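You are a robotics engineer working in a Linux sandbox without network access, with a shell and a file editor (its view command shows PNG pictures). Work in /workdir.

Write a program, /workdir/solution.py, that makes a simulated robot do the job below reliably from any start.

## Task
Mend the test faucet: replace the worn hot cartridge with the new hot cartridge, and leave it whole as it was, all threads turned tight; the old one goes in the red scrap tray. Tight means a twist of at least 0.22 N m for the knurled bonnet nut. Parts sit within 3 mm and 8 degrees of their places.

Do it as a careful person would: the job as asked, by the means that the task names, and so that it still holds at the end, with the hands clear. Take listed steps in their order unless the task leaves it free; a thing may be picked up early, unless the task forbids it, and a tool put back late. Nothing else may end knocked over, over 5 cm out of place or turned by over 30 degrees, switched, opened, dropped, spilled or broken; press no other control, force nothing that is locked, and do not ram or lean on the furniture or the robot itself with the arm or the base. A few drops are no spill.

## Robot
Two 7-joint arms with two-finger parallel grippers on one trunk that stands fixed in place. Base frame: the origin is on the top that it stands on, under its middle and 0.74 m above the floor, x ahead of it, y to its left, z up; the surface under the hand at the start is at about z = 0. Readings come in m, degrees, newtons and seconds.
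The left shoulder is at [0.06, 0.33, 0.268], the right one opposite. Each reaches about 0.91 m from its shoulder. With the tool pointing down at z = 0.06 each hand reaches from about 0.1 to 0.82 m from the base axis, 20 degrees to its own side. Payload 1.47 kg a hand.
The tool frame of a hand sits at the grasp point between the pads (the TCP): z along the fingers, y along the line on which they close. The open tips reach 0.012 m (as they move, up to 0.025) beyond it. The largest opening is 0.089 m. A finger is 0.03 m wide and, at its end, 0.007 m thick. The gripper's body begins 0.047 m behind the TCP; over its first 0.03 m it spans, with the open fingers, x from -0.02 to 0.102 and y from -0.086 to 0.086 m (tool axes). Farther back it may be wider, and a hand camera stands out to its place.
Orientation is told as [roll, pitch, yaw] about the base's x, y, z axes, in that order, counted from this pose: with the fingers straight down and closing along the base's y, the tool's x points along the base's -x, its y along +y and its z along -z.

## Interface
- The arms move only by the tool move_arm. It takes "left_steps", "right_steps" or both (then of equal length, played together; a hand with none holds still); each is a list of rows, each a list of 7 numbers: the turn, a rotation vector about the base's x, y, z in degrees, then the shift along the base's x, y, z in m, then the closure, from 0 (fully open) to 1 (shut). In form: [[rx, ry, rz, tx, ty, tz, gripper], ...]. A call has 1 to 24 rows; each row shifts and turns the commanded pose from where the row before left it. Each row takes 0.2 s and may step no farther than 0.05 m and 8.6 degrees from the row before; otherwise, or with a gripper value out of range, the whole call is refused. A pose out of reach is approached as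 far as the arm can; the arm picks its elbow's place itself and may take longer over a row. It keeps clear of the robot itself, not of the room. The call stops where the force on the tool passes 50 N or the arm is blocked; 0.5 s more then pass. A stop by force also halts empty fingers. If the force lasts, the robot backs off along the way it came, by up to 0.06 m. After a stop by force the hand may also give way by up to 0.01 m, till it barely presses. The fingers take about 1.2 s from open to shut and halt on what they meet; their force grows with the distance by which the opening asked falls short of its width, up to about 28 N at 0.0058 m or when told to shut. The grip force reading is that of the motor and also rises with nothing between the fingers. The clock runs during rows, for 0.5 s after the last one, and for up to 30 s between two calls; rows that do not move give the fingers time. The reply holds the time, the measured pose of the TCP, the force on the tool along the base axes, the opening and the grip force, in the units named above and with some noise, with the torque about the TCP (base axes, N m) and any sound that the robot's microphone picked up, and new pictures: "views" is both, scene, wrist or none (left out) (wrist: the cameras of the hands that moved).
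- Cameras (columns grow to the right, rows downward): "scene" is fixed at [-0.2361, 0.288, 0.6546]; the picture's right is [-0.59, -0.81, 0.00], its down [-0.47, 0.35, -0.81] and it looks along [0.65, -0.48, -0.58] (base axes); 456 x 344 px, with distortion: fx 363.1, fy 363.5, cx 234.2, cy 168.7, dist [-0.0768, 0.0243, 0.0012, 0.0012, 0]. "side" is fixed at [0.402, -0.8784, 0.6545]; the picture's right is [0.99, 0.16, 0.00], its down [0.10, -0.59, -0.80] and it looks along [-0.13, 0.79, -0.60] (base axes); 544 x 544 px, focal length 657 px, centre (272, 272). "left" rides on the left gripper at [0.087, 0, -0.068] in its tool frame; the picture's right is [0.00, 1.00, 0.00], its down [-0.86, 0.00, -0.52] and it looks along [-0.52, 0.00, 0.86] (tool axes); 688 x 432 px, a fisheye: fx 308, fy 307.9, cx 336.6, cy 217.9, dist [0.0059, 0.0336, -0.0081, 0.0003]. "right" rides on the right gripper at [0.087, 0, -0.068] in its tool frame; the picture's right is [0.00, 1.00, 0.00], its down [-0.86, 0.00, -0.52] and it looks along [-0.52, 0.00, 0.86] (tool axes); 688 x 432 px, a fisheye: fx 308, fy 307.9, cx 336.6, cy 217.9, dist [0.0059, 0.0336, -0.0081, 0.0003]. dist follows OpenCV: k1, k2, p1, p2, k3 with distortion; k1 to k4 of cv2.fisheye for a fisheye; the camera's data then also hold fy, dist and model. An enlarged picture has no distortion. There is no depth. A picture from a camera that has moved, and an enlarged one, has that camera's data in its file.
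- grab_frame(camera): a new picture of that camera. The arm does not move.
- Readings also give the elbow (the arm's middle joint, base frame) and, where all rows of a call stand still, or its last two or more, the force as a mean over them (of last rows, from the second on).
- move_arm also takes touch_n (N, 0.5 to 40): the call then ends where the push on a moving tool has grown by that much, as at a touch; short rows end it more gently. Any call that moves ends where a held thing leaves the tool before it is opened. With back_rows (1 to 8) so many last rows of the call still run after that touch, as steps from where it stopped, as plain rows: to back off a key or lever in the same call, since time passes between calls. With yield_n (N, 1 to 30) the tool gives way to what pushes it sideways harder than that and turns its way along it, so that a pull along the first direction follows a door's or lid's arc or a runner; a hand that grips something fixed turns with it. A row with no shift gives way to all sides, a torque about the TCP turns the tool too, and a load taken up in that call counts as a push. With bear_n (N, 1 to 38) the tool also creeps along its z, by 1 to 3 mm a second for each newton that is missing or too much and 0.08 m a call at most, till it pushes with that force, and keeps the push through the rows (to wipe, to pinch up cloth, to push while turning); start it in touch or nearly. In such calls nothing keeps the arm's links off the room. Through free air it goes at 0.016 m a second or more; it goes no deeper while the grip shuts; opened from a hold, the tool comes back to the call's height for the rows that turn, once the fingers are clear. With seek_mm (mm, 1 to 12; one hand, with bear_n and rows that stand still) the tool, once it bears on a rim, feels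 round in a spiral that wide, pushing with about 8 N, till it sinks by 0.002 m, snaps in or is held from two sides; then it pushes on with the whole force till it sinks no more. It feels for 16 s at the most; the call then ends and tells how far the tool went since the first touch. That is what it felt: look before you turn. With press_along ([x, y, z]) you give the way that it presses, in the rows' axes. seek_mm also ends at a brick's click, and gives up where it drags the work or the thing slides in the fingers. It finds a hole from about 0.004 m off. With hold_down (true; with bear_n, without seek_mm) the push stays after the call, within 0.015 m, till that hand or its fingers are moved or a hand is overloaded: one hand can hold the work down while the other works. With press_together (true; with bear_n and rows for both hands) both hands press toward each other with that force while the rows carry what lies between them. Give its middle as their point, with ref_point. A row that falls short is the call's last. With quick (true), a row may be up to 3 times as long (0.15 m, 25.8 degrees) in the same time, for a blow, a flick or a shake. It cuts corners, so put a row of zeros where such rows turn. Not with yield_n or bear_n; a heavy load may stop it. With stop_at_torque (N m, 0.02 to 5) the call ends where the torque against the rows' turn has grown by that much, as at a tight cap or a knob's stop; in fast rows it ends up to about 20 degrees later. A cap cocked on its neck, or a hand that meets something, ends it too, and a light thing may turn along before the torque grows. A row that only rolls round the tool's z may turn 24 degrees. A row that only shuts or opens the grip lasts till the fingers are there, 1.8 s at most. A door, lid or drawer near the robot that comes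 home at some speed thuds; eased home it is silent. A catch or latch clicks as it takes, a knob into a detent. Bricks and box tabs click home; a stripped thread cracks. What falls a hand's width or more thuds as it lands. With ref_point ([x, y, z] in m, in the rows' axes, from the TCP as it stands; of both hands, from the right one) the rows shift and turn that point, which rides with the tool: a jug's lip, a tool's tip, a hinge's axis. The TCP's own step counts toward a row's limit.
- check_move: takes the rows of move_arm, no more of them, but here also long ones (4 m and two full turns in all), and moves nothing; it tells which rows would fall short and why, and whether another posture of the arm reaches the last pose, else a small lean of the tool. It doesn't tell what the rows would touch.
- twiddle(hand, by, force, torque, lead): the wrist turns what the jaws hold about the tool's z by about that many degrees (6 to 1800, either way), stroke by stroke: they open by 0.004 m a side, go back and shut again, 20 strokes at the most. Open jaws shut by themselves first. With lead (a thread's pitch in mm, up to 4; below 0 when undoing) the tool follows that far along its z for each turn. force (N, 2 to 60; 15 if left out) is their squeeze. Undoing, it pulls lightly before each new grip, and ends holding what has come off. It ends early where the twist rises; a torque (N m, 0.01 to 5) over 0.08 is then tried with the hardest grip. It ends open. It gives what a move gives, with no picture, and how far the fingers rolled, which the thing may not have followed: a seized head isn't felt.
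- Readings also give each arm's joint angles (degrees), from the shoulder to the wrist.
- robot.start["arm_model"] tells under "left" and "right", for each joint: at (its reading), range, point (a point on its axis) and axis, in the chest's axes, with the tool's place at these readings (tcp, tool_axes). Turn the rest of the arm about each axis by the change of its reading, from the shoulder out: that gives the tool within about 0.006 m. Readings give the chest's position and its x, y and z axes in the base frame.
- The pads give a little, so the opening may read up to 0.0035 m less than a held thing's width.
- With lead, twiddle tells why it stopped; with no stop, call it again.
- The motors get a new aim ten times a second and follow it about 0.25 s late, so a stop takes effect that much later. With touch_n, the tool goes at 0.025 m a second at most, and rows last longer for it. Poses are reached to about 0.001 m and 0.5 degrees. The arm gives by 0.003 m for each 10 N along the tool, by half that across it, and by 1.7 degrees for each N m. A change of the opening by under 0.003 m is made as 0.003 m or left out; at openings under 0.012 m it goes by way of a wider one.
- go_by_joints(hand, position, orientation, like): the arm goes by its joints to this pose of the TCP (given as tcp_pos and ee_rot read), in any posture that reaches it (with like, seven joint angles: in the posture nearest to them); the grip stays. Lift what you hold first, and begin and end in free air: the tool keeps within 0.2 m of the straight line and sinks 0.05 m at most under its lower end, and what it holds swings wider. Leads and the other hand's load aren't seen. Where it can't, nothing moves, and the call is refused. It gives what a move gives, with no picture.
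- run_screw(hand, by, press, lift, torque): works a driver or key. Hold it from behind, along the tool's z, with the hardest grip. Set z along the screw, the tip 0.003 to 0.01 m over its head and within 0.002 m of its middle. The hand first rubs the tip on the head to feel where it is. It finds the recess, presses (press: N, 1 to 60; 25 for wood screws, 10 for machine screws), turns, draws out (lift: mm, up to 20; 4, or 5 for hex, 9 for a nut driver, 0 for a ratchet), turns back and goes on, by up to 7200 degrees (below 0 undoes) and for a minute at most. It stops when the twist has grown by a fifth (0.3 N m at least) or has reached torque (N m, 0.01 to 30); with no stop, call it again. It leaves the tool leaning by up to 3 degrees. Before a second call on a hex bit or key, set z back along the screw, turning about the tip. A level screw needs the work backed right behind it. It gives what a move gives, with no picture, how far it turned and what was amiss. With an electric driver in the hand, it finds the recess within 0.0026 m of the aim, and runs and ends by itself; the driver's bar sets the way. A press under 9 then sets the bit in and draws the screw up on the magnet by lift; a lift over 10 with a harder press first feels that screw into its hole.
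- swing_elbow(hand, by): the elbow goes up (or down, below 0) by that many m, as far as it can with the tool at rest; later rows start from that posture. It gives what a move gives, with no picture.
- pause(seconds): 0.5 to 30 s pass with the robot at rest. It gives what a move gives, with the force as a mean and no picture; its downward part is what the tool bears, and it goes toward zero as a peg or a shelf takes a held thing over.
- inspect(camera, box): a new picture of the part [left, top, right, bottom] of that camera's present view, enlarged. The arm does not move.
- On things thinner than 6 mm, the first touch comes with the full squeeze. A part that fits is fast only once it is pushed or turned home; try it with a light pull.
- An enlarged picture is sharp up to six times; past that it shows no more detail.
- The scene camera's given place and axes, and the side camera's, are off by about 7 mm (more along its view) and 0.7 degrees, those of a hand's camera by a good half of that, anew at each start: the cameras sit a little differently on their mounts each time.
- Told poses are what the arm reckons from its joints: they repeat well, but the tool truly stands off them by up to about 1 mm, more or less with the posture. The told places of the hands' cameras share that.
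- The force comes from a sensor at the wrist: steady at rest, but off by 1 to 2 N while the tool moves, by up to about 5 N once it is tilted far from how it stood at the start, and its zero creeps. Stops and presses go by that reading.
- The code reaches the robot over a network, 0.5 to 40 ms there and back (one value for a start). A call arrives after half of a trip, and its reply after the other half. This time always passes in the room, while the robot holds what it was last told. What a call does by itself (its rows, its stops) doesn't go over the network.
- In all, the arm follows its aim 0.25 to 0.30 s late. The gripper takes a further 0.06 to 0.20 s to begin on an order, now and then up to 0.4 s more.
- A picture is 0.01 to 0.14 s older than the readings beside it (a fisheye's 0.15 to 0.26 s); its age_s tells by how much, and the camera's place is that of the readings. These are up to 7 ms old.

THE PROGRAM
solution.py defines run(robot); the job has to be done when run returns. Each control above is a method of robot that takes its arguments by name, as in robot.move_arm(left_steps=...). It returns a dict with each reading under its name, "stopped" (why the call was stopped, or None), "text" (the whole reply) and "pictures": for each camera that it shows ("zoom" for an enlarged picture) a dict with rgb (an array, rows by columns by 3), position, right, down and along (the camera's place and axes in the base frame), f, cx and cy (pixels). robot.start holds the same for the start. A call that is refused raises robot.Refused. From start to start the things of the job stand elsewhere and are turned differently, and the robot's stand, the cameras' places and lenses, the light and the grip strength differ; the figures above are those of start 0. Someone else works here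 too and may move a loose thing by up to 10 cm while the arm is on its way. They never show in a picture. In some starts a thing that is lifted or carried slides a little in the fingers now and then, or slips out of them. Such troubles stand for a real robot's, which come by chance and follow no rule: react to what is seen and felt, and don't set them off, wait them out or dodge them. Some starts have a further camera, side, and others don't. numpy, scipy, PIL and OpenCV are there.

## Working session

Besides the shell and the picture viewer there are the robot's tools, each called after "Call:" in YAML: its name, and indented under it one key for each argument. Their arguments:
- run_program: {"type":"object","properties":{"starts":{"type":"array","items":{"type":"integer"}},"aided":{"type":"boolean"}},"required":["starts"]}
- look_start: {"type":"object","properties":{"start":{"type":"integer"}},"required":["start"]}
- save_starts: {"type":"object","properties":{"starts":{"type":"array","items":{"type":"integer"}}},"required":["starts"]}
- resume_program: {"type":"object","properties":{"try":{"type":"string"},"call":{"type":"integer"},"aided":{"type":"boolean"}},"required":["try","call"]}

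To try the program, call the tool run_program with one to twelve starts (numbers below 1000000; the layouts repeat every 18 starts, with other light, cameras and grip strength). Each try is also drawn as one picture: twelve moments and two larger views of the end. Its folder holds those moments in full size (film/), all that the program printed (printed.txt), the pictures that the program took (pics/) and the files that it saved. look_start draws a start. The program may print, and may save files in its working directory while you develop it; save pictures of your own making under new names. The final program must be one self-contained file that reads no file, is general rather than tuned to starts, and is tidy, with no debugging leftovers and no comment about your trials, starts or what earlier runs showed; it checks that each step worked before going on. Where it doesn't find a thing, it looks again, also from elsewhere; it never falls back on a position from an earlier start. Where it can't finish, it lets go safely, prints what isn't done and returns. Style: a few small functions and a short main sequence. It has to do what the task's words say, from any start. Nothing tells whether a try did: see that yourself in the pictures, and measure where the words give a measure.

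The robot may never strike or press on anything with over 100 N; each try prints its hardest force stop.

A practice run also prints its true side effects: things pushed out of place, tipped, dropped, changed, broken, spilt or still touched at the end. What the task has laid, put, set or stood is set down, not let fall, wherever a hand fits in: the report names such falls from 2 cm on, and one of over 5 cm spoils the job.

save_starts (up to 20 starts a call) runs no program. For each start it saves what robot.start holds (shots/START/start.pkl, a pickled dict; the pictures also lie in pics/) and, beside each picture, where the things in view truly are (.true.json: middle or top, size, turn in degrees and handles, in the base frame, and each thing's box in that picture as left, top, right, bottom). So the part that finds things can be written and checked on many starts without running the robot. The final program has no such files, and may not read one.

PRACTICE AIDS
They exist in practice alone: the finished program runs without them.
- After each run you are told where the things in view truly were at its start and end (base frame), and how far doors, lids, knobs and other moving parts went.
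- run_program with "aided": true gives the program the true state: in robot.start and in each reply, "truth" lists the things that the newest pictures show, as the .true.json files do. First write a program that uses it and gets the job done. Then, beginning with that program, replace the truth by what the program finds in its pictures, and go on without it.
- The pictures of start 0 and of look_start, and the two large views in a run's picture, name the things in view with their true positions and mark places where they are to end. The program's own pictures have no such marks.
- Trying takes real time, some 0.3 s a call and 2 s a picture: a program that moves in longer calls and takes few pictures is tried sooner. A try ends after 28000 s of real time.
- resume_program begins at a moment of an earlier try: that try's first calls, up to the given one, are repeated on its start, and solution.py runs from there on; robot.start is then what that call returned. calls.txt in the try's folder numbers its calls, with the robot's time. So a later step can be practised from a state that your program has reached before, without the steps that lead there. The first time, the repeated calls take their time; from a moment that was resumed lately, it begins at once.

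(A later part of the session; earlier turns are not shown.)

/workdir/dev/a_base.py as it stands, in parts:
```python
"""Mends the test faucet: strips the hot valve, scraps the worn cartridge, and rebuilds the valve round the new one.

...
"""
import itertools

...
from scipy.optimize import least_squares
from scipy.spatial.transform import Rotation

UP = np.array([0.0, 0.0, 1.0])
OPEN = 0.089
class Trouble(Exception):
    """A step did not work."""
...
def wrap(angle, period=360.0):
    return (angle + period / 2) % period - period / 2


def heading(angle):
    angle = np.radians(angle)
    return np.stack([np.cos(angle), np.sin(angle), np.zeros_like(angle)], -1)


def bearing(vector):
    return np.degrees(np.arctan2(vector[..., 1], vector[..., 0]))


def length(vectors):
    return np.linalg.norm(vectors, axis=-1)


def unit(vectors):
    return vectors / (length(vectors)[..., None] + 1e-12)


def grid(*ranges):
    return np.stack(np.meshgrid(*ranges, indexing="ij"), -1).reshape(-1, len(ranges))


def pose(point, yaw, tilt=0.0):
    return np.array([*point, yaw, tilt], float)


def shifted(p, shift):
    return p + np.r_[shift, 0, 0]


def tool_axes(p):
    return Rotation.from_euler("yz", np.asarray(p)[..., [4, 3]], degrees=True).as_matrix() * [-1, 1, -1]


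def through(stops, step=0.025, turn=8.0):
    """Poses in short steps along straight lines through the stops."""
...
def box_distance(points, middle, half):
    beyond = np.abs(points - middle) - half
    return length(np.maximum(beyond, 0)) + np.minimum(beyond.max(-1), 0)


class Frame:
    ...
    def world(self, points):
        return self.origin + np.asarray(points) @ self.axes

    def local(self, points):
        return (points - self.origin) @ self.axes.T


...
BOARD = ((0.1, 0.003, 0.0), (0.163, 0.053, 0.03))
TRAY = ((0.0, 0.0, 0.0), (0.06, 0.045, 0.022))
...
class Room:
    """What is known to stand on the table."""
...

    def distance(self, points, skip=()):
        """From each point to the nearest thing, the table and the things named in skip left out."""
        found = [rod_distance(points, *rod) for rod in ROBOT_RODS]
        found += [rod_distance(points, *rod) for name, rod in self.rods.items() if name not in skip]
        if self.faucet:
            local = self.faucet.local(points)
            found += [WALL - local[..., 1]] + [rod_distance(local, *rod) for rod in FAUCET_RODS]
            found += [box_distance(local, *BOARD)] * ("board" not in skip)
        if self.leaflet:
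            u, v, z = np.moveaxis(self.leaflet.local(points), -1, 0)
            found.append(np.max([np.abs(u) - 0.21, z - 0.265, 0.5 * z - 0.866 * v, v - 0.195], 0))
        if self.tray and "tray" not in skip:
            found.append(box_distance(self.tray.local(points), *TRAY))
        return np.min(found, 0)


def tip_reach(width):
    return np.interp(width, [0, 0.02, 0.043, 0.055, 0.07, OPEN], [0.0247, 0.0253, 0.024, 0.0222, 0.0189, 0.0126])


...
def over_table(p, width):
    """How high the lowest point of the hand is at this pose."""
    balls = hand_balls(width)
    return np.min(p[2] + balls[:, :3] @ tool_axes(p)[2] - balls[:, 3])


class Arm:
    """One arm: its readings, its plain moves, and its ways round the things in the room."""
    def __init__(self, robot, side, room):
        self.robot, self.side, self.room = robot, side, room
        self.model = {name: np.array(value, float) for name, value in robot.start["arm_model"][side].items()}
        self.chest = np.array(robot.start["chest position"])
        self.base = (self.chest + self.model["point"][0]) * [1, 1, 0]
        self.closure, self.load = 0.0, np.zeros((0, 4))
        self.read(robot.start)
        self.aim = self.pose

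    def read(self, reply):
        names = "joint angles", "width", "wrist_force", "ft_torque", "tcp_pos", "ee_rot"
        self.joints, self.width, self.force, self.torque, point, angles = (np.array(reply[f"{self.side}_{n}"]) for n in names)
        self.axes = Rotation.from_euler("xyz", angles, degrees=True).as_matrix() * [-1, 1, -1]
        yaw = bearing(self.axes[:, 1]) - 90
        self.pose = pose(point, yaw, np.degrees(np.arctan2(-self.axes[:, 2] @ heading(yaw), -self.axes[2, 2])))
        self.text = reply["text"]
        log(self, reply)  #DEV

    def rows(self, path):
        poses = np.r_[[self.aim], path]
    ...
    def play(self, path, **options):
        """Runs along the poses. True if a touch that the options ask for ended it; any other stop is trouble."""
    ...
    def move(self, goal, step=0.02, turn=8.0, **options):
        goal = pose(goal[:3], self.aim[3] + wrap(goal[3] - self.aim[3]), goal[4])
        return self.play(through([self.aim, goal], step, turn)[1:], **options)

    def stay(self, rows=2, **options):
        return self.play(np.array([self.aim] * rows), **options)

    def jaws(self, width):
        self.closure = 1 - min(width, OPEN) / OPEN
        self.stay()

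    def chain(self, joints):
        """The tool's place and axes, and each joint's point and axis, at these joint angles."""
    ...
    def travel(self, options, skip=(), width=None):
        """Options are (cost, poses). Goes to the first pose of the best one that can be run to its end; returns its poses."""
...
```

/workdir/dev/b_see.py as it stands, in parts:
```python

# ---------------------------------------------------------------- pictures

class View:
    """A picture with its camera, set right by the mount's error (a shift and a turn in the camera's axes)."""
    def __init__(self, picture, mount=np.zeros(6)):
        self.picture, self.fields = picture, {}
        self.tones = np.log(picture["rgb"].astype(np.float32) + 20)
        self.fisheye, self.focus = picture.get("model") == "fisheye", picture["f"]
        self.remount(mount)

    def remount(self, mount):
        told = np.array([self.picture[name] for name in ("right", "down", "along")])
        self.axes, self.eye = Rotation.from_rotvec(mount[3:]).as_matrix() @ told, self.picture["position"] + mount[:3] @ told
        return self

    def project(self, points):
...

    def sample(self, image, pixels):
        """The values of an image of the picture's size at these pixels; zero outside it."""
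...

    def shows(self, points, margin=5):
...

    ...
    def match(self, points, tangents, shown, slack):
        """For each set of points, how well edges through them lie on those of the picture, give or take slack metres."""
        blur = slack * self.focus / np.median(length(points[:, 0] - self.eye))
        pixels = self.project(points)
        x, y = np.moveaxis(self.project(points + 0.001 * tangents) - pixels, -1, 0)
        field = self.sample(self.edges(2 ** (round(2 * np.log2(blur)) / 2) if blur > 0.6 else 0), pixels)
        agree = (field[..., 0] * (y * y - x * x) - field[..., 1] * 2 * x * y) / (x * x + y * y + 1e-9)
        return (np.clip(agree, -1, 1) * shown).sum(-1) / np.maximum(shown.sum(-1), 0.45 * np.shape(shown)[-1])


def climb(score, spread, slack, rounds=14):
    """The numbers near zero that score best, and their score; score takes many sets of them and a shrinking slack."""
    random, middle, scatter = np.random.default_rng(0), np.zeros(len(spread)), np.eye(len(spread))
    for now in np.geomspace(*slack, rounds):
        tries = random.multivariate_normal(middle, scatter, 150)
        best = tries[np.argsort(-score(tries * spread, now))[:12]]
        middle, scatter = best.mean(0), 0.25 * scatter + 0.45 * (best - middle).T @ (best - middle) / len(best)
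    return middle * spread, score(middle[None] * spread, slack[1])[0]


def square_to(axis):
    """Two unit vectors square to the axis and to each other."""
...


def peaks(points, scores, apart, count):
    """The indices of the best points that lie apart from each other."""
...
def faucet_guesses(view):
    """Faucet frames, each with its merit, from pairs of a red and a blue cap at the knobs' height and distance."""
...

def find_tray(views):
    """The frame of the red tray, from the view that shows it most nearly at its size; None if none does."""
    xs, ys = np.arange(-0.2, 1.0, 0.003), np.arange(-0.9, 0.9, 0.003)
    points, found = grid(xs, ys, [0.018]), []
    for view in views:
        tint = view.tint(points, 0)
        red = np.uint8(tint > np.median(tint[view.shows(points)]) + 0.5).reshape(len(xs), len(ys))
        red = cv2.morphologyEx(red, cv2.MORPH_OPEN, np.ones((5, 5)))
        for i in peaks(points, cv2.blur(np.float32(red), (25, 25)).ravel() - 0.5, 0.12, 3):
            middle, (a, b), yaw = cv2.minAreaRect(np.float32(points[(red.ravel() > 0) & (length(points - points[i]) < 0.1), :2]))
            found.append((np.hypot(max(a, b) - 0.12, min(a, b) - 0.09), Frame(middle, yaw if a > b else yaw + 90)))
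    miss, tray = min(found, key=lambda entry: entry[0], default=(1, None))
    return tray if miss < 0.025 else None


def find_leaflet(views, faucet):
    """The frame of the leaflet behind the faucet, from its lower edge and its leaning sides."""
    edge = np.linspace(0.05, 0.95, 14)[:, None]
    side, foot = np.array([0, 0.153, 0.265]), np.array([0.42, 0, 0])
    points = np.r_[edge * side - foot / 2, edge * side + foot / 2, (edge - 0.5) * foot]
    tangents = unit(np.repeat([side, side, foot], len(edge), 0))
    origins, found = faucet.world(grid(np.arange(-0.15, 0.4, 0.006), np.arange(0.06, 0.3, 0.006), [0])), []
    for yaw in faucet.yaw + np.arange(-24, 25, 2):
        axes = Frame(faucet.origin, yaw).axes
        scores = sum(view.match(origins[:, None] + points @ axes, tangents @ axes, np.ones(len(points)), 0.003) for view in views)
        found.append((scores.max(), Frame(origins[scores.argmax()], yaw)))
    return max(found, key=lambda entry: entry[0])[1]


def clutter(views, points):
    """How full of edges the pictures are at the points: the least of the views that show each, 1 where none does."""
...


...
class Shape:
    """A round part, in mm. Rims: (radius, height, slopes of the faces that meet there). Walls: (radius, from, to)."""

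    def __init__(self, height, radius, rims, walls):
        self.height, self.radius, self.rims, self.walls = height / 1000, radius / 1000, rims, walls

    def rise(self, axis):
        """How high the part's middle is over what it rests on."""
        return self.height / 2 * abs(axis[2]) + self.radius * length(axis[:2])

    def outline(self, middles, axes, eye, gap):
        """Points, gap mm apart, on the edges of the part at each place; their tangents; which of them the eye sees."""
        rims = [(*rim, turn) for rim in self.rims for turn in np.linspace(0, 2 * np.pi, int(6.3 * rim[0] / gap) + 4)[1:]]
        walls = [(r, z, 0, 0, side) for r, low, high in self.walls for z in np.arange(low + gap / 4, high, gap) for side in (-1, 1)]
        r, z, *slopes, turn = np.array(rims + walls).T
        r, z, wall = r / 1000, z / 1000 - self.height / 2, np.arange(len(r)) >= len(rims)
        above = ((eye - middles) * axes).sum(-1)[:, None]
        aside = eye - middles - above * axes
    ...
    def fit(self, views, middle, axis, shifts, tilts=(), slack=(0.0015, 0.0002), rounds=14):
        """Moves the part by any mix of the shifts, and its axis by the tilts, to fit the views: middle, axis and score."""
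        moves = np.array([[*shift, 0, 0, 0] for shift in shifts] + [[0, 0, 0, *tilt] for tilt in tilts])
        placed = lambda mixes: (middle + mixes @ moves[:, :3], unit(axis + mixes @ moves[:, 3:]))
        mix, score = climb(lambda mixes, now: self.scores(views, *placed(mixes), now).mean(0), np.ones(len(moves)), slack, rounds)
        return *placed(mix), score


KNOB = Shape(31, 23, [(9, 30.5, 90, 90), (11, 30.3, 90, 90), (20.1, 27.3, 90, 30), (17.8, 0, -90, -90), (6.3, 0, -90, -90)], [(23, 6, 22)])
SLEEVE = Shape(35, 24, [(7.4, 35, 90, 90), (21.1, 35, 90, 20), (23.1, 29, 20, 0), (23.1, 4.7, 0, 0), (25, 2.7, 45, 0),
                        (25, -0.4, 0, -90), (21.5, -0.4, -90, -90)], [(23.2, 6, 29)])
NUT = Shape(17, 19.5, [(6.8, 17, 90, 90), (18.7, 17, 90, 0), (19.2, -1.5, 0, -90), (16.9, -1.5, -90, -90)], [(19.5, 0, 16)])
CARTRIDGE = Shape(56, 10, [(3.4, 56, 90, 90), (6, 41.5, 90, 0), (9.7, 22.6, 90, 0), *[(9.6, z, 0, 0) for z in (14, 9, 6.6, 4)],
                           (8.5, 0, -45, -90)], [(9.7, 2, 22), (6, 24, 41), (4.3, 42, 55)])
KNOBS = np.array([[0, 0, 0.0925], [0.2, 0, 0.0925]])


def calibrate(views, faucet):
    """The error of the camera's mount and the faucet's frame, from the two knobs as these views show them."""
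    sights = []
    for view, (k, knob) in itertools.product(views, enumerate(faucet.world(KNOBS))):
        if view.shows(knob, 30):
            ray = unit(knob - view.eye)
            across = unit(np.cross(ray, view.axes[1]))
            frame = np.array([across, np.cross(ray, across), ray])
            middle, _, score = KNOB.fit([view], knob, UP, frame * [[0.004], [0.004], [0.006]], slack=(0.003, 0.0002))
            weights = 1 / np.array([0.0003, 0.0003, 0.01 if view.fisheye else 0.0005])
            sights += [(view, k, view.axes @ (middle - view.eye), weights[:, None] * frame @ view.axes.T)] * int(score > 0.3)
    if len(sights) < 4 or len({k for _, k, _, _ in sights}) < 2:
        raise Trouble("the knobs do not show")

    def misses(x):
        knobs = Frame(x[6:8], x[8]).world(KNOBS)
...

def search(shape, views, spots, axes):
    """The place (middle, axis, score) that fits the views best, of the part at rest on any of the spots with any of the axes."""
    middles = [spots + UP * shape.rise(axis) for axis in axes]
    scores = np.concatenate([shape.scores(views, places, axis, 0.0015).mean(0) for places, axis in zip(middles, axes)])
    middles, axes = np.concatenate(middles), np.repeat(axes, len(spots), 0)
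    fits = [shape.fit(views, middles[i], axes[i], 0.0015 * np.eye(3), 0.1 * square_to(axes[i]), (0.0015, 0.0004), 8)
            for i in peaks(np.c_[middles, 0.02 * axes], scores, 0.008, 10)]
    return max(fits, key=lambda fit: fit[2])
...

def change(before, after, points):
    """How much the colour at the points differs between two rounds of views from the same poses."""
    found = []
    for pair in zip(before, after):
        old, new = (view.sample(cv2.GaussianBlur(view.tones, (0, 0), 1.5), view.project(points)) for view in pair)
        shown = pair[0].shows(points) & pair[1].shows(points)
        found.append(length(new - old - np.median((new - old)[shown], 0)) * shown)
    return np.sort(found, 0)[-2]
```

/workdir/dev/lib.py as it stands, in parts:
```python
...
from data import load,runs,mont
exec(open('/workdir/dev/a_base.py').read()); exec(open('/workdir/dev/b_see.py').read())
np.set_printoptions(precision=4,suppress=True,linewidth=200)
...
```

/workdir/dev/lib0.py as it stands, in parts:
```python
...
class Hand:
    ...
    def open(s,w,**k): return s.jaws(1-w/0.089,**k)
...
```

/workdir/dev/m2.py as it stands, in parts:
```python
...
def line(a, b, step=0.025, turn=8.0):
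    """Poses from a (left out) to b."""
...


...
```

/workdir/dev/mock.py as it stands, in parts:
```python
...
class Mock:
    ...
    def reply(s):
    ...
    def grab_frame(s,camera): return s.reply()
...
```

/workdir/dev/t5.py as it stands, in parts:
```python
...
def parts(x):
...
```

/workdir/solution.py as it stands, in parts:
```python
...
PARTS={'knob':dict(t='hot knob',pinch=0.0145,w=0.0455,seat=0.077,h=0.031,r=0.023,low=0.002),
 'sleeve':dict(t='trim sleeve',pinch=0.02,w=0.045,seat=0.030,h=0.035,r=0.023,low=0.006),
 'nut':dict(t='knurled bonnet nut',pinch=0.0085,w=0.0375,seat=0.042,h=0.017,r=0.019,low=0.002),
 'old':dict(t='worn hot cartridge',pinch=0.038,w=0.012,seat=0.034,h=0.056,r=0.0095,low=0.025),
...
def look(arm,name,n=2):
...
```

```bash
cd /workdir/dev; cp b_see.py b_see_v1.py; python - <<'E'
s=open('b_see.py').read()
s=s.replace('''        self.picture, self.fields = picture, {}
''','''        self.picture, self.fields, self.window = picture, {}, lambda points: True
''')
s=s.replace('''        agree = (field[..., 0] * (y * y - x * x) - field[..., 1] * 2 * x * y) / (x * x + y * y + 1e-9)
''','''        agree = (field[..., 0] * (y * y - x * x) - field[..., 1] * 2 * x * y) / (x * x + y * y + 1e-9)
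        shown = shown & self.window(points)
''')
s=s.replace("np.ones(len(points)), 0.003)","np.ones(len(points), bool), 0.003)")
s=s.replace('''def climb(score''','''class Eye:
    """The camera on a hand."""

    def __init__(self, arm):
        self.arm, self.mount = arm, np.zeros(6)
        self.first, self.place, self.axes = View(arm.robot.start["pictures"][arm.side]), arm.pose[:3], arm.axes

    def wide(self):
        self.arm.stay()
        return View(keep(self.arm, self.arm.robot.grab_frame(camera=self.arm.side))["pictures"][self.arm.side], self.mount)

    def close(self, point, radius=0.045):
        """An enlarged view of the ball round the point."""
        arm, first = self.arm, self.first.remount(self.mount)
        arm.stay()
        point = self.place + self.axes @ arm.axes.T @ (point - arm.pose[:3])
        half, size = first.focus * radius / length(point - first.eye), np.array(first.tones.shape[1::-1])
        pixel = np.clip(first.project(point), 20, size - 20)
        box = np.r_[np.maximum(pixel - half, 0), np.minimum(pixel + half, size)].round().astype(int).tolist()
        return View(keep(arm, arm.robot.inspect(camera=arm.side, box=box))["pictures"]["zoom"], self.mount)


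def climb(score''')
s=s.replace('''def find_tray(views):''','''def change(before, after, points):
    """How much the colour at the points differs between two rounds of views from the same poses."""
    found = []
    for pair in zip(before, after):
        old, new = (view.sample(cv2.GaussianBlur(view.tones, (0, 0), 1.5), view.project(points)) for view in pair)
        shown = pair[0].shows(points) & pair[1].shows(points)
        found.append(length(new - old - np.median((new - old)[shown], 0)) * shown)
    return np.sort(found, 0)[-2]


def find_tray(views):''')
s=s[:s.index('def search(')].rstrip()+'\n'
s=s.replace('''    """A round part, in mm. Rims: (radius, height, slopes of the faces that meet there). Walls: (radius, from, to)."""

    def __init__(self, height, radius, rims, walls):
        self.height, self.radius, self.rims, self.walls = height / 1000, radius / 1000, rims, walls
''','''    """A round part, in mm. Rims: (radius, height, slopes of the faces that meet there). Walls: (radius, from, to).

    Marks are the lines that show its spin, which repeat after period degrees.
    """

    def __init__(self, height, radius, rims, walls, marks=(), period=15):
        self.height, self.radius, self.rims, self.walls = height / 1000, radius / 1000, rims, walls
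        self.marks, self.period = marks, period
''')
s=s.replace('''        return *placed(mix), score

''','''        return *placed(mix), score

    def search(self, views, middles, axes, pitch, moves, loose=False):
        """The best fit that starts from any of these places, which lie pitch apart. It may move, and if loose also tilt."""
        axes = np.broadcast_to(axes, middles.shape)
        scores = np.concatenate([self.scores(views, middles[i:i + 2000], axes[i:i + 2000], pitch / 2).mean(0) for i in range(0, len(axes), 2000)])
        fits = [self.fit(views, middles[i], axes[i], pitch / 2 * moves, 0.1 * square_to(axes[i]) if loose else (), (pitch / 2, 0.0003), 8)
                for i in peaks(np.c_[middles, 0.02 * axes], scores + 1, 2.7 * pitch, 10 if loose else 3)]
        return max(fits, key=lambda fit: fit[2])

    def spin(self, views, middle, axis, guess):
        """The part's own x axis: of the directions that fit its marks, the one nearest to the guess."""
        turns = np.arange(-self.period / 2, self.period / 2, 0.5) if self.marks else np.zeros(1)
        xs = Rotation.from_rotvec(np.outer(turns, axis), degrees=True).apply(unit(np.cross(np.cross(axis, guess), axis) + 1e-6))
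        if not self.marks:
            return xs[0]
        frames = np.stack([xs, np.cross(axis, xs), np.broadcast_to(axis, xs.shape)], 1)
        starts, ends = (np.concatenate([line[part] for line in self.marks]) for part in (slice(-1), slice(1, None)))
        points, tangents = middle + ((starts + ends) / 2000 - UP * self.height / 2) @ frames, unit(ends - starts) @ frames
        normals = (unit(starts * [1, 1, 0]) + 0.6 * UP * (starts[:, 2:] > 20)) @ frames
        return xs[np.argmax(sum(view.match(points, tangents, normals @ unit(view.eye - middle) > -0.3, 0.0002) for view in views))]


AROUND = np.arange(0, 361, 2.5)
FLUTES = [heading(AROUND) * (22.9 - 1.2 * heading(8 * AROUND)[:, :1]) + UP * z for z in (5, 21.3)]
LUGS = [np.linspace(a, b, 7) * [side, end, 1] for side in (-1, 1) for end in (-1, 1) for a, b in (
    ((2, 9.5, 22.6), (2, 13.5, 22.6)), ((2, 13.5, 22.6), (2, 13.5, 17)), ((2, 13.5, 22.6), (0, 13.5, 22.6)), ((2, 13.5, 17), (0, 13.5, 17)))]''')
s=s.replace('''(6.3, 0, -90, -90)], [(23, 6, 22)])''','''(6.3, 0, -90, -90)],
             [(23, 6, 22)], FLUTES, 45)''')
s=s.replace('''(4.3, 42, 55)])''','''(4.3, 42, 55)], LUGS, 180)''')
open('b_see.py','w').write(s)

a=open('a_base.py').read()
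a=a.replace('''        self.text = reply["text"]
''','''        self.text = reply["text"]
        self.heard += [line for line in self.text.split("\\n") if line.startswith("heard")]
''')
a=a.replace("self.closure, self.load = 0.0, np.zeros((0, 4))","self.closure, self.load, self.heard = 0.0, np.zeros((0, 4)), []")
a=a.replace('''    def distance(self, points, skip=()):''','''    def on_board(self, points):
        return box_distance(self.faucet.local(points * [1, 1, 0]), *BOARD) < 0

    def in_tray(self, points):
        return box_distance(self.tray.local(points * [1, 1, 0]), *TRAY) < 0

    def floor(self, points):
        """The height of the surface under each point."""
        return 0.03 * self.on_board(points) + 0.004 * self.in_tray(points)

    def distance(self, points, skip=()):''')
a=a.replace('''    def stay(self, rows=2''','''    def rise(self, height, step=0.02, **options):
        return self.move(shifted(self.aim, UP * height), step, **options)

    def stay(self, rows=2''')
open('a_base.py','w').write(a)
E
cat > c_job.py <<'E'


# ---------------------------------------------------------------- finding things

RESTS = np.r_[[UP, -UP], heading(np.arange(0, 360, 10))]
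STEM_TOP = 0.09
SEEN = 0.27


class Part:
    """A part of the valve, and where it was last known to be: its middle, its axis and its own x axis (mark).

    Seat is its underside's height on the valve. The pads take it at its width, pinch over its underside, the tips keeping low over that.
    """

    def __init__(self, name, shape, seat, width, pinch, low):
        self.name, self.shape, self.seat, self.width, self.pinch, self.low = name, shape, seat, width, pinch, low
        self.middle, self.axis, self.mark = None, UP, heading(0)
        self.lost = self.fitted = False


class Scout:
    """Finds the faucet and what stands round it, sends the spare arm aside, and keeps track of the parts."""

    def __init__(self, robot):
        self.robot, self.room, self.outlooks = robot, Room(), None
        arms = [Arm(robot, side, self.room) for side in ("left", "right")]
        self.spot_faucet(arms)
        self.arm, spare = sorted(arms, key=lambda arm: length(arm.base - self.room.faucet.world(BOARD[0])))
        self.eye = Eye(self.arm)
        self.stow(spare)
        self.first_views = self.survey()
        self.measure_room(self.first_views)

    def spot_faucet(self, arms):
        views = [View(picture) for picture in self.robot.start["pictures"].values()]
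        for turn, arm in itertools.product((0, 90, 90, -270), arms):
            if self.guess_faucet(views):
                return
            with contextlib.suppress(Trouble):
                arm.travel([(0, [pose([*arm.aim[:2], 0.42], arm.aim[3] + turn)])])
            views = [Eye(arm).wide(), View(self.robot.grab_frame(camera="scene")["pictures"]["scene"])]
        raise Trouble("the faucet does not show")

    def guess_faucet(self, views):
        merit, faucet = max((guess for view in views for guess in faucet_guesses(view)), key=lambda guess: guess[0], default=(0, None))
        say('faucet merit %.2f' % merit, faucet and (faucet.origin, faucet.yaw))  #DEV
        if merit > 0.2:
            self.room.faucet = faucet
        return merit > 0.2

    def stow(self, arm):
        side = np.sign(arm.base[1])
        arm.travel([(30 * k, [pose(arm.base + 0.26 * heading(side * way) + 0.42 * UP, yaw)])
                    for k, way in enumerate((20, 0, -15)) for yaw in range(0, 360, 30)])
        tcp, axes, points, _ = arm.chain(arm.joints)
        bones = [*points[[1, 3, 5, 6]], tcp - 0.03 * axes[:, 2]]
        self.room.rods.update({f"spare arm {k}": (a, b, 0.06) for k, (a, b) in enumerate(zip(bones, bones[1:]))})

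    def survey(self):
        """Four views from high over the hot valve, from the same poses each time."""
        arm, above, views = self.arm, self.room.faucet.origin + 0.33 * UP, []
        inward = bearing(arm.base - above)
        turns = np.copysign(1, wrap(arm.aim[3] - inward)) * np.array([135, 45, -45, -135])
        self.outlooks = self.outlooks or [[(abs(off), [pose(above, inward + turn + off)]) for off in (0, -20, 20, -40, 40)] for turn in turns]
        arm.jaws(OPEN)
        for options in self.outlooks:
            options[:] = [(0, arm.travel(options))]
            views.append(self.eye.wide())
        return views

    def elsewhere(self):
        """Pairs of views from other places round the faucet."""
        for u, v in itertools.product((0.35, 0.1, -0.15), (-0.2, 0.0)):
            with contextlib.suppress(Trouble):
                yield self.look_twice(self.room.faucet.world([u, v, 0]), (0.3,), lambda: self.eye.wide())

    def look_twice(self, spot, heights, look):
        """Two views from over the spot, with the hand turned well apart."""
        views, yaws = [], []
        for _ in range(2):
            yaws.append(self.arm.travel([(10 * k + 500 * any(abs(wrap(yaw - other)) < 70 for other in yaws), [pose([*spot[:2], height], yaw)])
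                                         for k, height in enumerate(heights) for yaw in range(0, 360, 15)])[0][3])
            views.append(look())
        return views

    def measure_room(self, views):
        room = self.room
        self.guess_faucet(views)
        self.eye.mount, room.faucet = calibrate(views, room.faucet)
        room.rods["valve"] = (room.faucet.origin, room.faucet.origin + UP * STEM_TOP, 0.026)
        room.leaflet = find_leaflet(views, room.faucet)
        self.locate_tray(views)
        points = room.faucet.world(grid(np.arange(-0.36, 0.56, 0.005), np.arange(-0.36, 0.16, 0.005), [0]))
        things = cKDTree(points[clutter(views, points) > 0.12])
        spots = room.faucet.world(grid(np.arange(-0.3, 0.5, 0.01), np.arange(-0.3, 0.1, 0.01), [0]))
        self.bare = spots[things.query(spots)[0] > 0.04]
        say('room', room.faucet.origin, room.faucet.yaw, 'leaflet', room.faucet.local(room.leaflet.origin), 'tray', room.faucet.local(room.tray.origin), 'bare', len(self.bare))  #DEV

    def locate_tray(self, views):
        for views in itertools.chain([views], self.elsewhere()):
            tray = find_tray(views)
            if tray:
                self.room.tray = tray
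                return
        raise Trouble("the scrap tray does not show")

    def seat(self, part):
        return self.room.faucet.origin + UP * (part.seat + part.shape.height / 2)

    def on_valve(self, part):
        return length((part.middle - self.seat(part))[:2]) < 0.006 and part.middle[2] > 0.03

    def resting(self, part, spot, reach, pitch, axes):
        """Places (middles, axes) that the part may have come to rest at near the spot, those on the valve too."""
        spots = spot * [1, 1, 0] + grid(*[np.arange(-reach, reach + 1e-6, pitch)] * 2, [0])
        spots = spots[length(spots - self.room.faucet.origin) > 0.015]
        spots[:, 2] = self.room.floor(spots)
        places = [(spots + UP * part.shape.rise(axis), np.tile(axis, (len(spots), 1))) for axis in axes]
        if length((spot - self.room.faucet.origin)[:2]) < reach + 0.01:
            stack = self.seat(part) + np.outer(np.arange(0, STEM_TOP - part.seat + 0.001, pitch), UP)
            places.append((stack, np.tile(UP, (len(stack), 1))))
        return [np.concatenate(arrays) for arrays in zip(*places)]

    def note(self, part, views, middle, axis, score):
        """Takes a fit as the part's place, if it is good enough."""
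        part.lost = score < SEEN
        truth_line(self, part, middle, axis, score)  #DEV
        if not part.lost:
            part.middle, part.axis, part.mark = middle, axis, part.shape.spin(views, middle, axis, part.mark)
            half = axis * max(0, part.shape.height / 2 - part.shape.radius)
            self.room.rods[part.name] = (middle - half, middle + half, part.shape.radius + 0.004)
            if self.on_valve(part):
                del self.room.rods[part.name]
        return not part.lost

    def sight(self, part):
        """From where the hand is, checks that the part is about where it should be, and measures it there."""
        views = [self.eye.close(part.middle)]
        if self.on_valve(part):
            places, moves = self.resting(part, self.seat(part), 0, 0.001, []), np.diag([0.3, 0.3, 1])
        else:
            places, moves = (part.middle + grid(*[np.arange(-0.012, 0.0121, 0.0015)] * 2, [0]), part.axis), np.eye(3)[:2]
        if not self.note(part, views, *part.shape.search(views, *places, 0.0015, moves)):
            raise Trouble(f"the {part.name} is not where it was")

    def examine(self, part, spot):
        """Looks closely at a spot from two sides; true if the part is there, however it lies."""
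        spot = spot * [1, 1, 0] + UP * (0.02 + self.room.floor(spot))
        views = self.look_twice(spot, (0.13, 0.17, 0.22), lambda: self.eye.close(spot, 0.06))
        middle, axis, score = part.shape.search(views, *self.resting(part, spot, 0.021, 0.003, RESTS), 0.003, np.eye(3), loose=True)
        taken = any(length(middle - (a + b) / 2) < 0.015 for name, (a, b, _) in self.room.rods.items() if name != "valve")
        return self.note(part, views, middle, UP * np.sign(axis[2]) if abs(axis[2]) > 0.99 else axis, 0 if taken else score)

    def likely(self, part, views, before=None):
        """Spots worth a close look: where the table differs from the views before, and where something has the part's shape."""
        points = self.room.faucet.world(grid(np.arange(-0.4, 0.6, 0.002), np.arange(-0.4, 0.36, 0.002), [0]))
        points[:, 2] = self.room.floor(points)
        free = self.room.distance(points + 0.012 * UP, ("board", "tray")) > 0.005
        spots = []
        if before:
            changed = cv2.GaussianBlur(np.float32(change(before, views, points + 0.012 * UP) * free).reshape(500, -1), (0, 0), 5).ravel()
            spots = sorted(points[peaks(points, changed - 0.12, 0.04, 6)], key=lambda spot: length(spot - part.middle))
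            say('changed', [(self.room.faucet.local(points[i]).round(3).tolist(), round(float(changed[i]), 2)) for i in peaks(points, changed - 0.05, 0.04, 8)])  #DEV
        points = points[free & (points[:, 2] == 0) & (clutter(views, points) > 0.08)]
        scores = np.sort(part.shape.scores(views, points + UP * part.shape.rise(UP), UP, 0.001), 0)[-2:].mean(0)
        say('shaped', [(self.room.faucet.local(points[i]).round(3).tolist(), round(float(scores[i]), 2)) for i in peaks(points, scores, 0.03, 4)])  #DEV
        return spots + list(points[peaks(points, scores, 0.03, 4)])

    def places_to_look(self, part):
        if part.middle is None:
            yield from self.likely(part, self.first_views)
        else:
            yield part.middle
            yield from self.likely(part, self.survey(), self.first_views)
            yield self.seat(part)
        for views in self.elsewhere():
            yield from self.likely(part, views)[:2]

    def find(self, part):
        self.room.rods.pop(part.name, None)
        for spot in self.places_to_look(part):
            with contextlib.suppress(Trouble):
                if self.examine(part, spot):
                    return
        raise Trouble(f"the {part.name} is nowhere to be seen")


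# ---------------------------------------------------------------- handling the parts

TILTS = (-35, 50)
STROKE = np.array([0, 0, 0.0005, 120, 0])
TIGHT = 0.4


def righting_tilt(axis):
    """The hand's tilt that sets upright what has this axis in the tool frame."""
    return np.degrees(np.arctan2(axis[0], -axis[2]))


class Fitter:
    """Takes the parts from place to place with one hand."""

    def __init__(self, robot):
        self.scout = Scout(robot)
        self.arm, self.room, self.held = self.scout.arm, self.scout.room, None
        self.knob = Part("knob", KNOB, 0.077, 0.0455, 0.0145, 0.002)
        self.sleeve = Part("trim sleeve", SLEEVE, 0.03, 0.045, 0.02, 0.006)
        self.nut = Part("bonnet nut", NUT, 0.042, 0.038, 0.0085, 0.002)
        self.worn, self.new = (Part(name, CARTRIDGE, 0.034, 0.012, 0.038, 0.025) for name in ("worn cartridge", "new cartridge"))
        for part in (self.knob, self.sleeve, self.nut, self.worn):
            part.middle, part.mark = self.scout.seat(part), self.room.faucet.axes[0]

    def bring(self, part, place, arrived):
        """Works on until the part is seen to have arrived, taking it up again from wherever a mishap leaves it."""
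        for _ in range(12):
            if part.lost:
                self.scout.find(part)
            if not self.held and arrived(part):
                return
            try:
                if not self.held:
                    self.pick(part)
                place(part)
            except Trouble as trouble:
                print(f"With the {part.name}: {trouble}.")
                say('TROUBLE', part.name, trouble)  #DEV
                self.recover(part)
        raise Trouble(f"the {part.name} would not go to its place")

    def recover(self, part):
        """Frees the hand after a mishap, with the part if it is still held."""
        arm = self.arm
        with contextlib.suppress(Trouble):
            arm.stay(3)
        if self.held and abs(arm.width - part.width) > 0.004:
            self.let_go(part)
            part.lost = True
        elif not self.held and arm.closure == 1:
            self.let_go(part)
        with contextlib.suppress(Trouble):
            arm.rise(max(0.01, 0.16 - arm.aim[2]), touch_n=15)

    # ------------------------------------------------------------ taking

    def approach(self, part, yaw, tilt):
        """The poses that lead to the grip on the part, the grip last."""
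        along = max(part.pinch, part.low + 0.019 * length(part.axis[:2])) - part.shape.height / 2
        grip = pose(part.middle + along * part.axis, yaw, tilt)
        grip = shifted(grip, -0.013 * tool_axes(grip)[:, 2])
        lowest = part.middle[2] - part.shape.rise(part.axis) + (part.low if part.axis[2] > 0.9 else 0.002)
        grip = shifted(grip, UP * max(0, lowest - over_table(grip, part.width)))
        near = shifted(grip, 0.015 * UP)
        return [shifted(near, -0.06 * tool_axes(grip)[:, 2]), near, grip]

    def grips(self, part):
        """The ways to take the part, as options for travel; best are those from which it can be set upright."""
        on_valve, level = self.scout.on_valve(part), abs(part.axis[2]) > 0.97
        yaws = bearing(part.mark) + np.arange(0, 360, 45 if part is self.knob else 15) if level else bearing(part.axis) + np.array([0, 180])
        for yaw, tilt in itertools.product(yaws, [0] if on_valve else [0, -10, -20, -30, 10, 20, 30]):
            stops = self.approach(part, yaw, tilt)
            stops += [stops[-1] + STROKE] * int(on_valve and part is self.nut)
            upright = righting_tilt(part.axis @ tool_axes(stops[-1]))
            awry = abs(wrap((yaw + stops[-1][3]) / 2 - bearing(part.mark), 180 if part.shape is CARTRIDGE else 360))
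            yield 0.3 * awry + 200 * (abs(upright) > 5) + 5 * abs(upright - np.clip(upright, *TILTS)) + abs(tilt), stops

    def pick(self, part):
        arm, scout = self.arm, self.scout
        on_valve, middle, mark = scout.on_valve(part), part.middle, part.mark
        arm.jaws(part.width + 0.018)
        try:
            *_, yaw, tilt = arm.travel(list(self.grips(part)), [part.name, "tray", "board"] + ["valve"] * int(on_valve))[0]
        except Trouble:
            part.lost = True
            raise
        scout.sight(part)
        turned = wrap(bearing(part.mark) - bearing(mark)) * (part is self.knob and part.axis[2] > 0.97)
        if length((part.middle - middle)[:2]) > 0.004 or abs(turned) > 8:
            raise Trouble("it has been moved")
        above, near, grip = self.approach(part, yaw + turned, tilt)
        arm.move(above)
        if arm.move(near, touch_n=6) or arm.move(grip, 0.004, touch_n=6):
            part.lost = True
            raise Trouble("the fingers met something on their way down")
        self.grip(part)
        self.in_hand = np.array([part.middle - arm.pose[:3], part.axis, part.mark]) @ arm.axes * [[1, on_valve, 1], [1, 1, 1], [1, 1, 1]]
        if on_valve and part is self.nut:
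            self.unscrew(part, grip)
        self.held, part.fitted = part, False
        self.room.rods.pop(part.name, None)
        arm.load = np.array([[*self.in_hand[0], max(part.shape.radius, part.shape.height / 2)]])
        arm.rise(0.01, 0.0025)
        arm.move(shifted(arm.aim, UP * (STEM_TOP + 0.02 - part.seat)) if on_valve else above, 0.01)

    def grip(self, part):
        self.arm.jaws(0)
        if abs(self.arm.width - part.width) > 0.004:
            part.lost = True
            raise Trouble("the fingers did not close on it")

    def unscrew(self, nut, grip):
        """Undoes the nut stroke by stroke, until it follows a light pull."""
        arm = self.arm
        for _ in range(16):
            arm.move(grip + STROKE, turn=20)
            grip, nut.middle = shifted(grip, STROKE[:3]), nut.middle + STROKE[:3]
            if nut.middle[2] - self.scout.seat(nut)[2] > 0.003:
                arm.rise(0.003, 0.0015)
                arm.stay(3)
                if arm.force[2] > -3:
                    return
                arm.rise(-0.003)
            arm.jaws(nut.width + 0.01)
            arm.move(grip, turn=20)
            self.grip(nut)
        raise Trouble("it does not come off its thread")

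    # ------------------------------------------------------------ setting down

    def carrying(self, middle, yaw, tilt):
        """The hand's pose that has the held part's middle at this point."""
        hand = pose(middle, yaw, tilt)
        return shifted(hand, -tool_axes(hand) @ self.in_hand[0])

    def let_go(self, part):
        if self.held:
            part.middle, part.axis, part.mark = self.in_hand @ self.arm.axes.T + [self.arm.pose[:3], 0 * UP, 0 * UP]
        self.held, self.arm.load = None, np.zeros((0, 4))
        self.arm.jaws(part.width + 0.018)

    def set_down(self, part, spots, tilts, skip=()):
        """Stands or lays the held part on the best of the spots; spots and tilts come with their costs."""
        arm, options = self.arm, []
        for (far, spot), (odd, tilt), yaw in itertools.product(spots, tilts, range(0, 360, 30)):
            axis = tool_axes(pose(spot, yaw, tilt)) @ self.in_hand[1]
            down = self.carrying(spot + UP * part.shape.rise(axis), yaw, tilt)
            down = shifted(down, UP * max(0, spot[2] + 0.002 - over_table(down, arm.width)))
            options.append((far + odd, [shifted(down, 0.04 * UP), down]))
        down = arm.travel(options, skip, part.width + 0.018)[-1]
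        if arm.move(shifted(down, 0.009 * UP), touch_n=4) or not arm.rise(-0.02, 0.002, touch_n=3):
            raise Trouble("it did not come down where it should")
        self.let_go(part)
        part.lost = True
        arm.move(shifted(arm.aim, 0.015 * UP - 0.06 * arm.axes[:, 2]))
        if part.axis[2] > 0.997:
            part.axis, part.middle[2] = UP, self.room.floor(part.middle) + part.shape.rise(UP)
            self.scout.sight(part)

    def park(self, part):
        """Sets the part down on the bare table: upright, or on its side if it has to be turned over in two goes."""
        arm, room, spots = self.arm, self.room, self.scout.bare
        reach = [length(spots - base) for base in (arm.base, arm.base * [1, -1, 1], 0 * UP)]
        gaps = room.distance(spots + 0.02 * UP)
        costs = 300 * length(spots - room.faucet.origin) + 3000 * np.maximum(0, 0.07 - gaps)
        fit = (gaps > 0.05) & (reach[0] > 0.25) & (reach[0] < 0.68) & (reach[1] > 0.25) & (reach[2] > 0.14)
        upright = righting_tilt(self.in_hand[1])
        wanted = upright if abs(upright - np.clip(upright, *TILTS)) < 22 else upright - np.copysign(90, upright)
        best = np.clip(wanted, *TILTS)
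        tilts = [(0, best)] + [(60, 0.9 * best), (400, wrap(upright, 90))] * int(abs(best) > 31)
        self.set_down(part, [(costs[i], spots[i]) for i in peaks(spots, fit * (1000 - costs), 0.04, 25)], tilts)

    def parked(self, part):
        clear = self.room.distance(part.middle, [part.name]) > 0.04
        return clear and part.axis[2] > 0.97 and self.room.floor(part.middle) == 0

    def scrap(self, part):
        arm, room = self.arm, self.room
        arm.travel([(0, [pose(room.tray.origin + 0.2 * UP, yaw, arm.aim[4])]) for yaw in range(0, 360, 30)])
        self.scout.locate_tray([self.scout.eye.wide()])
        self.set_down(part, [(0, room.tray.origin + 0.004 * UP)], [(0, wrap(righting_tilt(self.in_hand[1]), 90))], ["tray"])
        self.scout.locate_tray([self.scout.eye.wide()] if False else self.scout.look_twice(room.tray.origin, (0.2,), self.scout.eye.wide))

    def scrapped(self, part):
        return self.room.in_tray(part.middle) and part.middle[2] < 0.04

    # ------------------------------------------------------------ fitting

    def gauge(self, part):
        """Measures where the part sits in the fingers, in case it has slid."""
        arm = self.arm
        view = self.scout.eye.close(arm.pose[:3] + arm.axes @ self.in_hand[0])
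        view.window = lambda points: np.abs((points - arm.pose[:3]) @ arm.axes[:, 1]) < 0.45 * part.width
        places = arm.pose[:3] + (self.in_hand[0] + grid(np.arange(-0.008, 0.0081, 0.001), [0], np.arange(-0.01, 0.0101, 0.001))) @ arm.axes.T
        middle, _, score = part.shape.search([view], places, arm.axes @ self.in_hand[1], 0.001, np.eye(3))
        truth_line(self.scout, part, middle, UP, score); say('GAUGE', (1000 * self.in_hand[0]).round(1), (1000 * (middle - arm.pose[:3]) @ arm.axes).round(1))  #DEV
        if score > 0.2:
            self.in_hand[0] = (middle - arm.pose[:3]) @ arm.axes

    def put_on(self, part):
        arm, seat, faucet = self.arm, self.scout.seat(part), self.room.faucet
        tilt = righting_tilt(self.in_hand[1])
        if abs(tilt) > 5:
            return self.park(part)
        own = faucet.yaw - bearing(tool_axes(pose(seat, 0, tilt)) @ self.in_hand[2])
        lift, options = UP * (STEM_TOP + 0.03 - part.seat), []
        for turn in np.arange(0, 360, part.shape.period):
            home = self.carrying(seat, own + turn, tilt)
            stops = [shifted(home, lift), home] + [home - STROKE] * int(part is self.nut)
            options.append((0.3 * abs(wrap((home + stops[-1])[3] / 2 - faucet.yaw)) + 40 * (turn > 0 and part is not self.nut), stops))
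        yaw = arm.travel(options, ["valve", "board"])[0][3]
        self.gauge(part)
        try:
            self.slide_on(part, self.carrying(seat, yaw, tilt))
        except Trouble:
            if abs(arm.width - part.width) > 0.004:
                raise
            arm.move(shifted(self.carrying(seat, yaw, tilt), lift), 0.005)
            return self.park(part)
        self.let_go(part)
        if part is self.nut:
            self.tighten(part, yaw)
        arm.rise(0.06)
        if part is self.knob:
            self.press_home(part)
        arm.move(self.approach(part, yaw, 0)[0])
        self.scout.sight(part)
        part.fitted = True

    def slide_on(self, part, home):
        """Lowers the held part to its seat, feeling for the way in wherever it catches."""
        arm = self.arm
        first = 0.06 if part.shape is CARTRIDGE else STEM_TOP
        short = 0.007 if part is self.nut else 0.003
        arm.move(shifted(home, UP * (first + 0.006 - part.seat)), 0.01)
        for _ in range(5):
            arm.rise(home[2] - 0.004 - arm.aim[2], 0.003, touch_n=4)
            gap = arm.pose[2] - home[2]
            say('GAP', part.name, round(gap, 4), (1000 * (arm.pose - home)[:2]).round(1))  #DEV
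            if gap < short:
                return
            if part.shape is CARTRIDGE and gap < 0.008:
                arm.play(through([arm.aim + [0, 0, 0, turn, 0] for turn in (0, 12, -12, 0)], turn=2)[1:], bear_n=4)
            else:
                arm.stay(4, bear_n=6, seek_mm=3)
        raise Trouble("it does not slide on")

    def tighten(self, nut, yaw):
        """Runs the nut down stroke by stroke until it is snug, then turns it on by degrees until the twist is enough."""
        arm, snug = self.arm, False
        nut.middle[2] = min(nut.middle[2], self.scout.seat(nut)[2] + 0.0045)
        for _ in range(18):
            nut.middle, nut.axis = self.scout.seat(nut) + UP * max(0, nut.middle[2] - self.scout.seat(nut)[2] - STROKE[2]), UP
            grip = self.approach(nut, yaw, 0)[-1]
            arm.move(grip, turn=20)
            arm.stay(3)
            zero = arm.torque[2]
            self.grip(nut)
            snug = snug or arm.move(grip - STROKE, turn=10, stop_at_torque=0.15)
            while snug and wrap(yaw - arm.aim[3] - 90) < STROKE[3] - 90:
                arm.move(arm.aim - [0, 0, 0, 2, 0])
                twist = np.mean([arm.stay(2) or arm.torque[2] for _ in range(2)]) - zero
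                say('TWIST', round(twist, 3))  #DEV
                if twist > TIGHT:
                    return arm.jaws(nut.width + 0.018)
            arm.jaws(nut.width + 0.01)
        raise Trouble("it does not get tight")

    def press_home(self, knob):
        """Presses on the knob with the shut fingertips until it snaps."""
        arm = self.arm
        arm.jaws(0)
        top = self.scout.seat(knob) + UP * (KNOB.height / 2 + tip_reach(0))
        arm.move(pose(top + 0.012 * UP, arm.aim[3]), 0.01)
        arm.rise(-0.016, 0.002, touch_n=4)
        arm.heard.clear()
        for _ in range(14):
            if "snap" in str(arm.heard) or arm.force[2] > 38:
                break
            arm.rise(-0.0015)
        arm.rise(0.03)
        arm.jaws(knob.width + 0.018)
        if "snap" not in str(arm.heard):
            raise Trouble("it did not snap home")

    def seated(self, part):
        return part.fitted and self.scout.on_valve(part) and part.middle[2] - self.scout.seat(part)[2] < 0.002

    def withdraw(self):
        """Sets down whatever is still held, and lifts the hand clear."""
        with contextlib.suppress(Trouble):
            if self.held:
                self.park(self.held)
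        with contextlib.suppress(Trouble):
            self.arm.rise(max(0.01, 0.25 - self.arm.aim[2]))


def run(robot):
    try:
        fitter = Fitter(robot)
        fitter.scout.find(fitter.new)
    except (Trouble, robot.Refused) as trouble:
        return print(f"Nothing is done: {trouble}.")
    steps = [(f"take off the {part.name}", part, fitter.park, fitter.parked) for part in (fitter.knob, fitter.sleeve, fitter.nut)]
    steps += [("scrap the worn cartridge", fitter.worn, fitter.scrap, fitter.scrapped)]
    steps += [(f"fit the {part.name}", part, fitter.put_on, fitter.seated) for part in (fitter.new, fitter.nut, fitter.sleeve, fitter.knob)]
    try:
        while steps:
            say('STEP', steps[0][0])  #DEV
            fitter.bring(*steps[0][1:])
            steps.pop(0)
        print("The faucet is mended.")
    except (Trouble, robot.Refused) as trouble:
        say(traceback.format_exc())  #DEV
        print(f"Stopped, as {trouble}. Not done: {', '.join(step[0] for step in steps)}.")
    fitter.withdraw()
E
cat > z_dev.py <<'E'


import time, traceback, pickle, collections
np.set_printoptions(precision=4,suppress=True,linewidth=200)
LOG=open('log.txt','w'); DATA=[]; WHY=collections.Counter(); TRUTH={}
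TNAME={'knob':'hot knob','trim sleeve':'trim sleeve','bonnet nut':'knurled bonnet nut','worn cartridge':'worn hot cartridge','new cartridge':'hot cartridge'}
def say(*a): print(*a,file=LOG,flush=True)
def log(arm, r):
    arm.reply=r
    extra=[l[:230] for l in r['text'].split('\n') if not l.startswith(('left_','right_','chest','clock','truth','left joints','right joints'))]
    extra=[e.replace('the force on the tool changed by as much as was asked','TOUCH').split('; the commanded')[0] for e in extra]
    say(f"  {arm.side[0]} t={r['clock']:.1f}",arm.pose.round(4).tolist(),'F',arm.force.tolist(),'T',arm.torque.tolist(),'w',arm.width,'j',arm.joints.round().astype(int).tolist(),extra or '')
def keep(arm,r):
    TRUTH['now']=r.get('truth') or []; TRUTH['n']=TRUTH.get('n',0)+1
    say('PIC',TRUTH['n'],list(r['pictures']))
    return r
def truth_line(scout,part,middle,axis,score):
    ts=[t for t in TRUTH['now'] if t['name']==TNAME[part.name]]
    t=min(ts,key=lambda t:length(t['centre']-middle)) if ts else None
    say('FIT',part.name,'score %.2f'%score,(1000*scout.room.faucet.local(middle)).round(1),'axis',axis.round(2),'mark was %.0f'%bearing(part.mark),
        t and f"err {(1000*(middle-t['centre'])).round(1)} yaw {t['yaw']} tilt {t['tilt']}")
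E
cat > build.sh <<'E'
#!/bin/bash
# build.sh dev [extra] | final
cd /workdir/dev
if [ "$1" = final ]; then
  cat a_base.py b_see.py c_job.py | grep -v '#DEV' | python -c "
import sys,re
s=sys.stdin.read()
s=s.replace('keep(self.arm, self.arm.robot.grab_frame(camera=self.arm.side))','self.arm.robot.grab_frame(camera=self.arm.side)').replace('keep(arm, arm.robot.inspect(camera=arm.side, box=box))','arm.robot.inspect(camera=arm.side, box=box)')
sys.stdout.write(s)" > ../solution.py
else
  cat a_base.py b_see.py c_job.py z_dev.py $2 > ../solution.py
fi
python -m py_compile ../solution.py && wc -l ../solution.py
E
chmod +x build.sh
sed -i 's/^import itertools/import contextlib\nimport itertools/; s/^from scipy.spatial.transform/from scipy.spatial import cKDTree\nfrom scipy.spatial.transform/' a_base.py
sed -i 's/        self.scout.locate_tray(\[self.scout.eye.wide()\] if False else self.scout.look_twice(room.tray.origin, (0.2,), self.scout.eye.wide))/        arm.rise(0.08)\n        self.scout.locate_tray([self.scout.eye.wide()])/' c_job.py
./build.sh dev; python -m pyflakes ../solution.py 2>&1 | head
```

```text
1108 ../solution.py
python3.13: No module named pyflakes
```

```bash
cd /workdir/dev; wc -l a_base.py b_see.py c_job.py z_dev.py; grep -n "^class \|^def " b_see.py
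```

```text
  307 a_base.py
  274 b_see.py
  506 c_job.py
   21 z_dev.py
 1108 total
5:class View:
66:class Eye:
88:def climb(score, spread, slack, rounds=14):
98:def square_to(axis):
103:def peaks(points, scores, apart, count):
112:def faucet_guesses(view):
126:def change(before, after, points):
136:def find_tray(views):
151:def find_leaflet(views, faucet):
165:def clutter(views, points):
174:class Shape:
250:def calibrate(views, faucet):
```

Call:
run_program:
  starts: [0,2]
  aided: true

```text
start 0: the program ran to its end; ended at 600 s after 410 calls; force stops 0; side effects: none; picture: runs/017_start0/film.png
truly, at the start (base frame, m): hot cartridge middle [0.15, 0.081, 0.028], turned 33.0 degrees; trim sleeve middle [0.283, -0.042, 0.048], turned -45.0 degrees; trim sleeve middle [0.424, -0.184, 0.048], turned -45.0 degrees; hot knob middle [0.283, -0.042, 0.092], turned -45.0 degrees; cold knob middle [0.424, -0.184, 0.092], turned -45.0 degrees; red scrap tray top [0.509, -0.353, 0.004], turned -45.0 degrees; leaflet middle [0.53, 0.108, 0.133], turned -51.0 degrees; red scrap tray middle [0.509, -0.353, 0.011], turned -45.0 degrees
truly, at the end (base frame, m): hot cartridge middle [0.283, -0.043, 0.062], turned 135.0 degrees; trim sleeve middle [0.283, -0.042, 0.048], turned -41.0 degrees; trim sleeve middle [0.424, -0.184, 0.048], turned -45.0 degrees; hot knob middle [0.283, -0.042, 0.092], turned -44.0 degrees; cold knob middle [0.424, -0.184, 0.092], turned -45.0 degrees; worn hot cartridge middle [0.509, -0.353, 0.032], turned -90.0 degrees; red scrap tray top [0.509, -0.353, 0.004], turned -45.0 degrees; leaflet middle [0.53, 0.108, 0.133], turned -51.0 degrees; faucet grease tin middle [0.184, 0.495, 0.02], turned -45.0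 degrees
With the trim sleeve: the fingers did not close on it.
The faucet is mended.

start 2: the program ran to its end; ended at 495 s after 373 calls; force stops 0; side effects: none; picture: runs/017_start2/film.png
truly, at the start (base frame, m): hot cartridge middle [0.564, 0.25, 0.028], turned 35.0 degrees; trim sleeve middle [0.453, 0.212, 0.048], turned -135.0 degrees; trim sleeve middle [0.311, 0.071, 0.048], turned -135.0 degrees; hot knob middle [0.453, 0.212, 0.092], turned -135.0 degrees; cold knob middle [0.311, 0.071, 0.092], turned -135.0 degrees; red scrap tray top [0.141, -0.014, 0.004], turned -135.0 degrees; leaflet middle [0.561, 0.005, 0.133], turned -131.0 degrees
truly, at the end (base frame, m): hot cartridge middle [0.453, 0.211, 0.062], turned 44.0 degrees; trim sleeve middle [0.453, 0.212, 0.048], turned -134.0 degrees; trim sleeve middle [0.311, 0.071, 0.048], turned -135.0 degrees; hot knob middle [0.453, 0.212, 0.092], turned -135.0 degrees; cold knob middle [0.311, 0.071, 0.092], turned -135.0 degrees; worn hot cartridge middle [0.142, -0.014, 0.032], turned -151.0 degrees; red scrap tray top [0.141, -0.014, 0.004], turned -135.0 degrees; leaflet middle [0.561, 0.005, 0.133], turned -131.0 degrees
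The faucet is mended.
```

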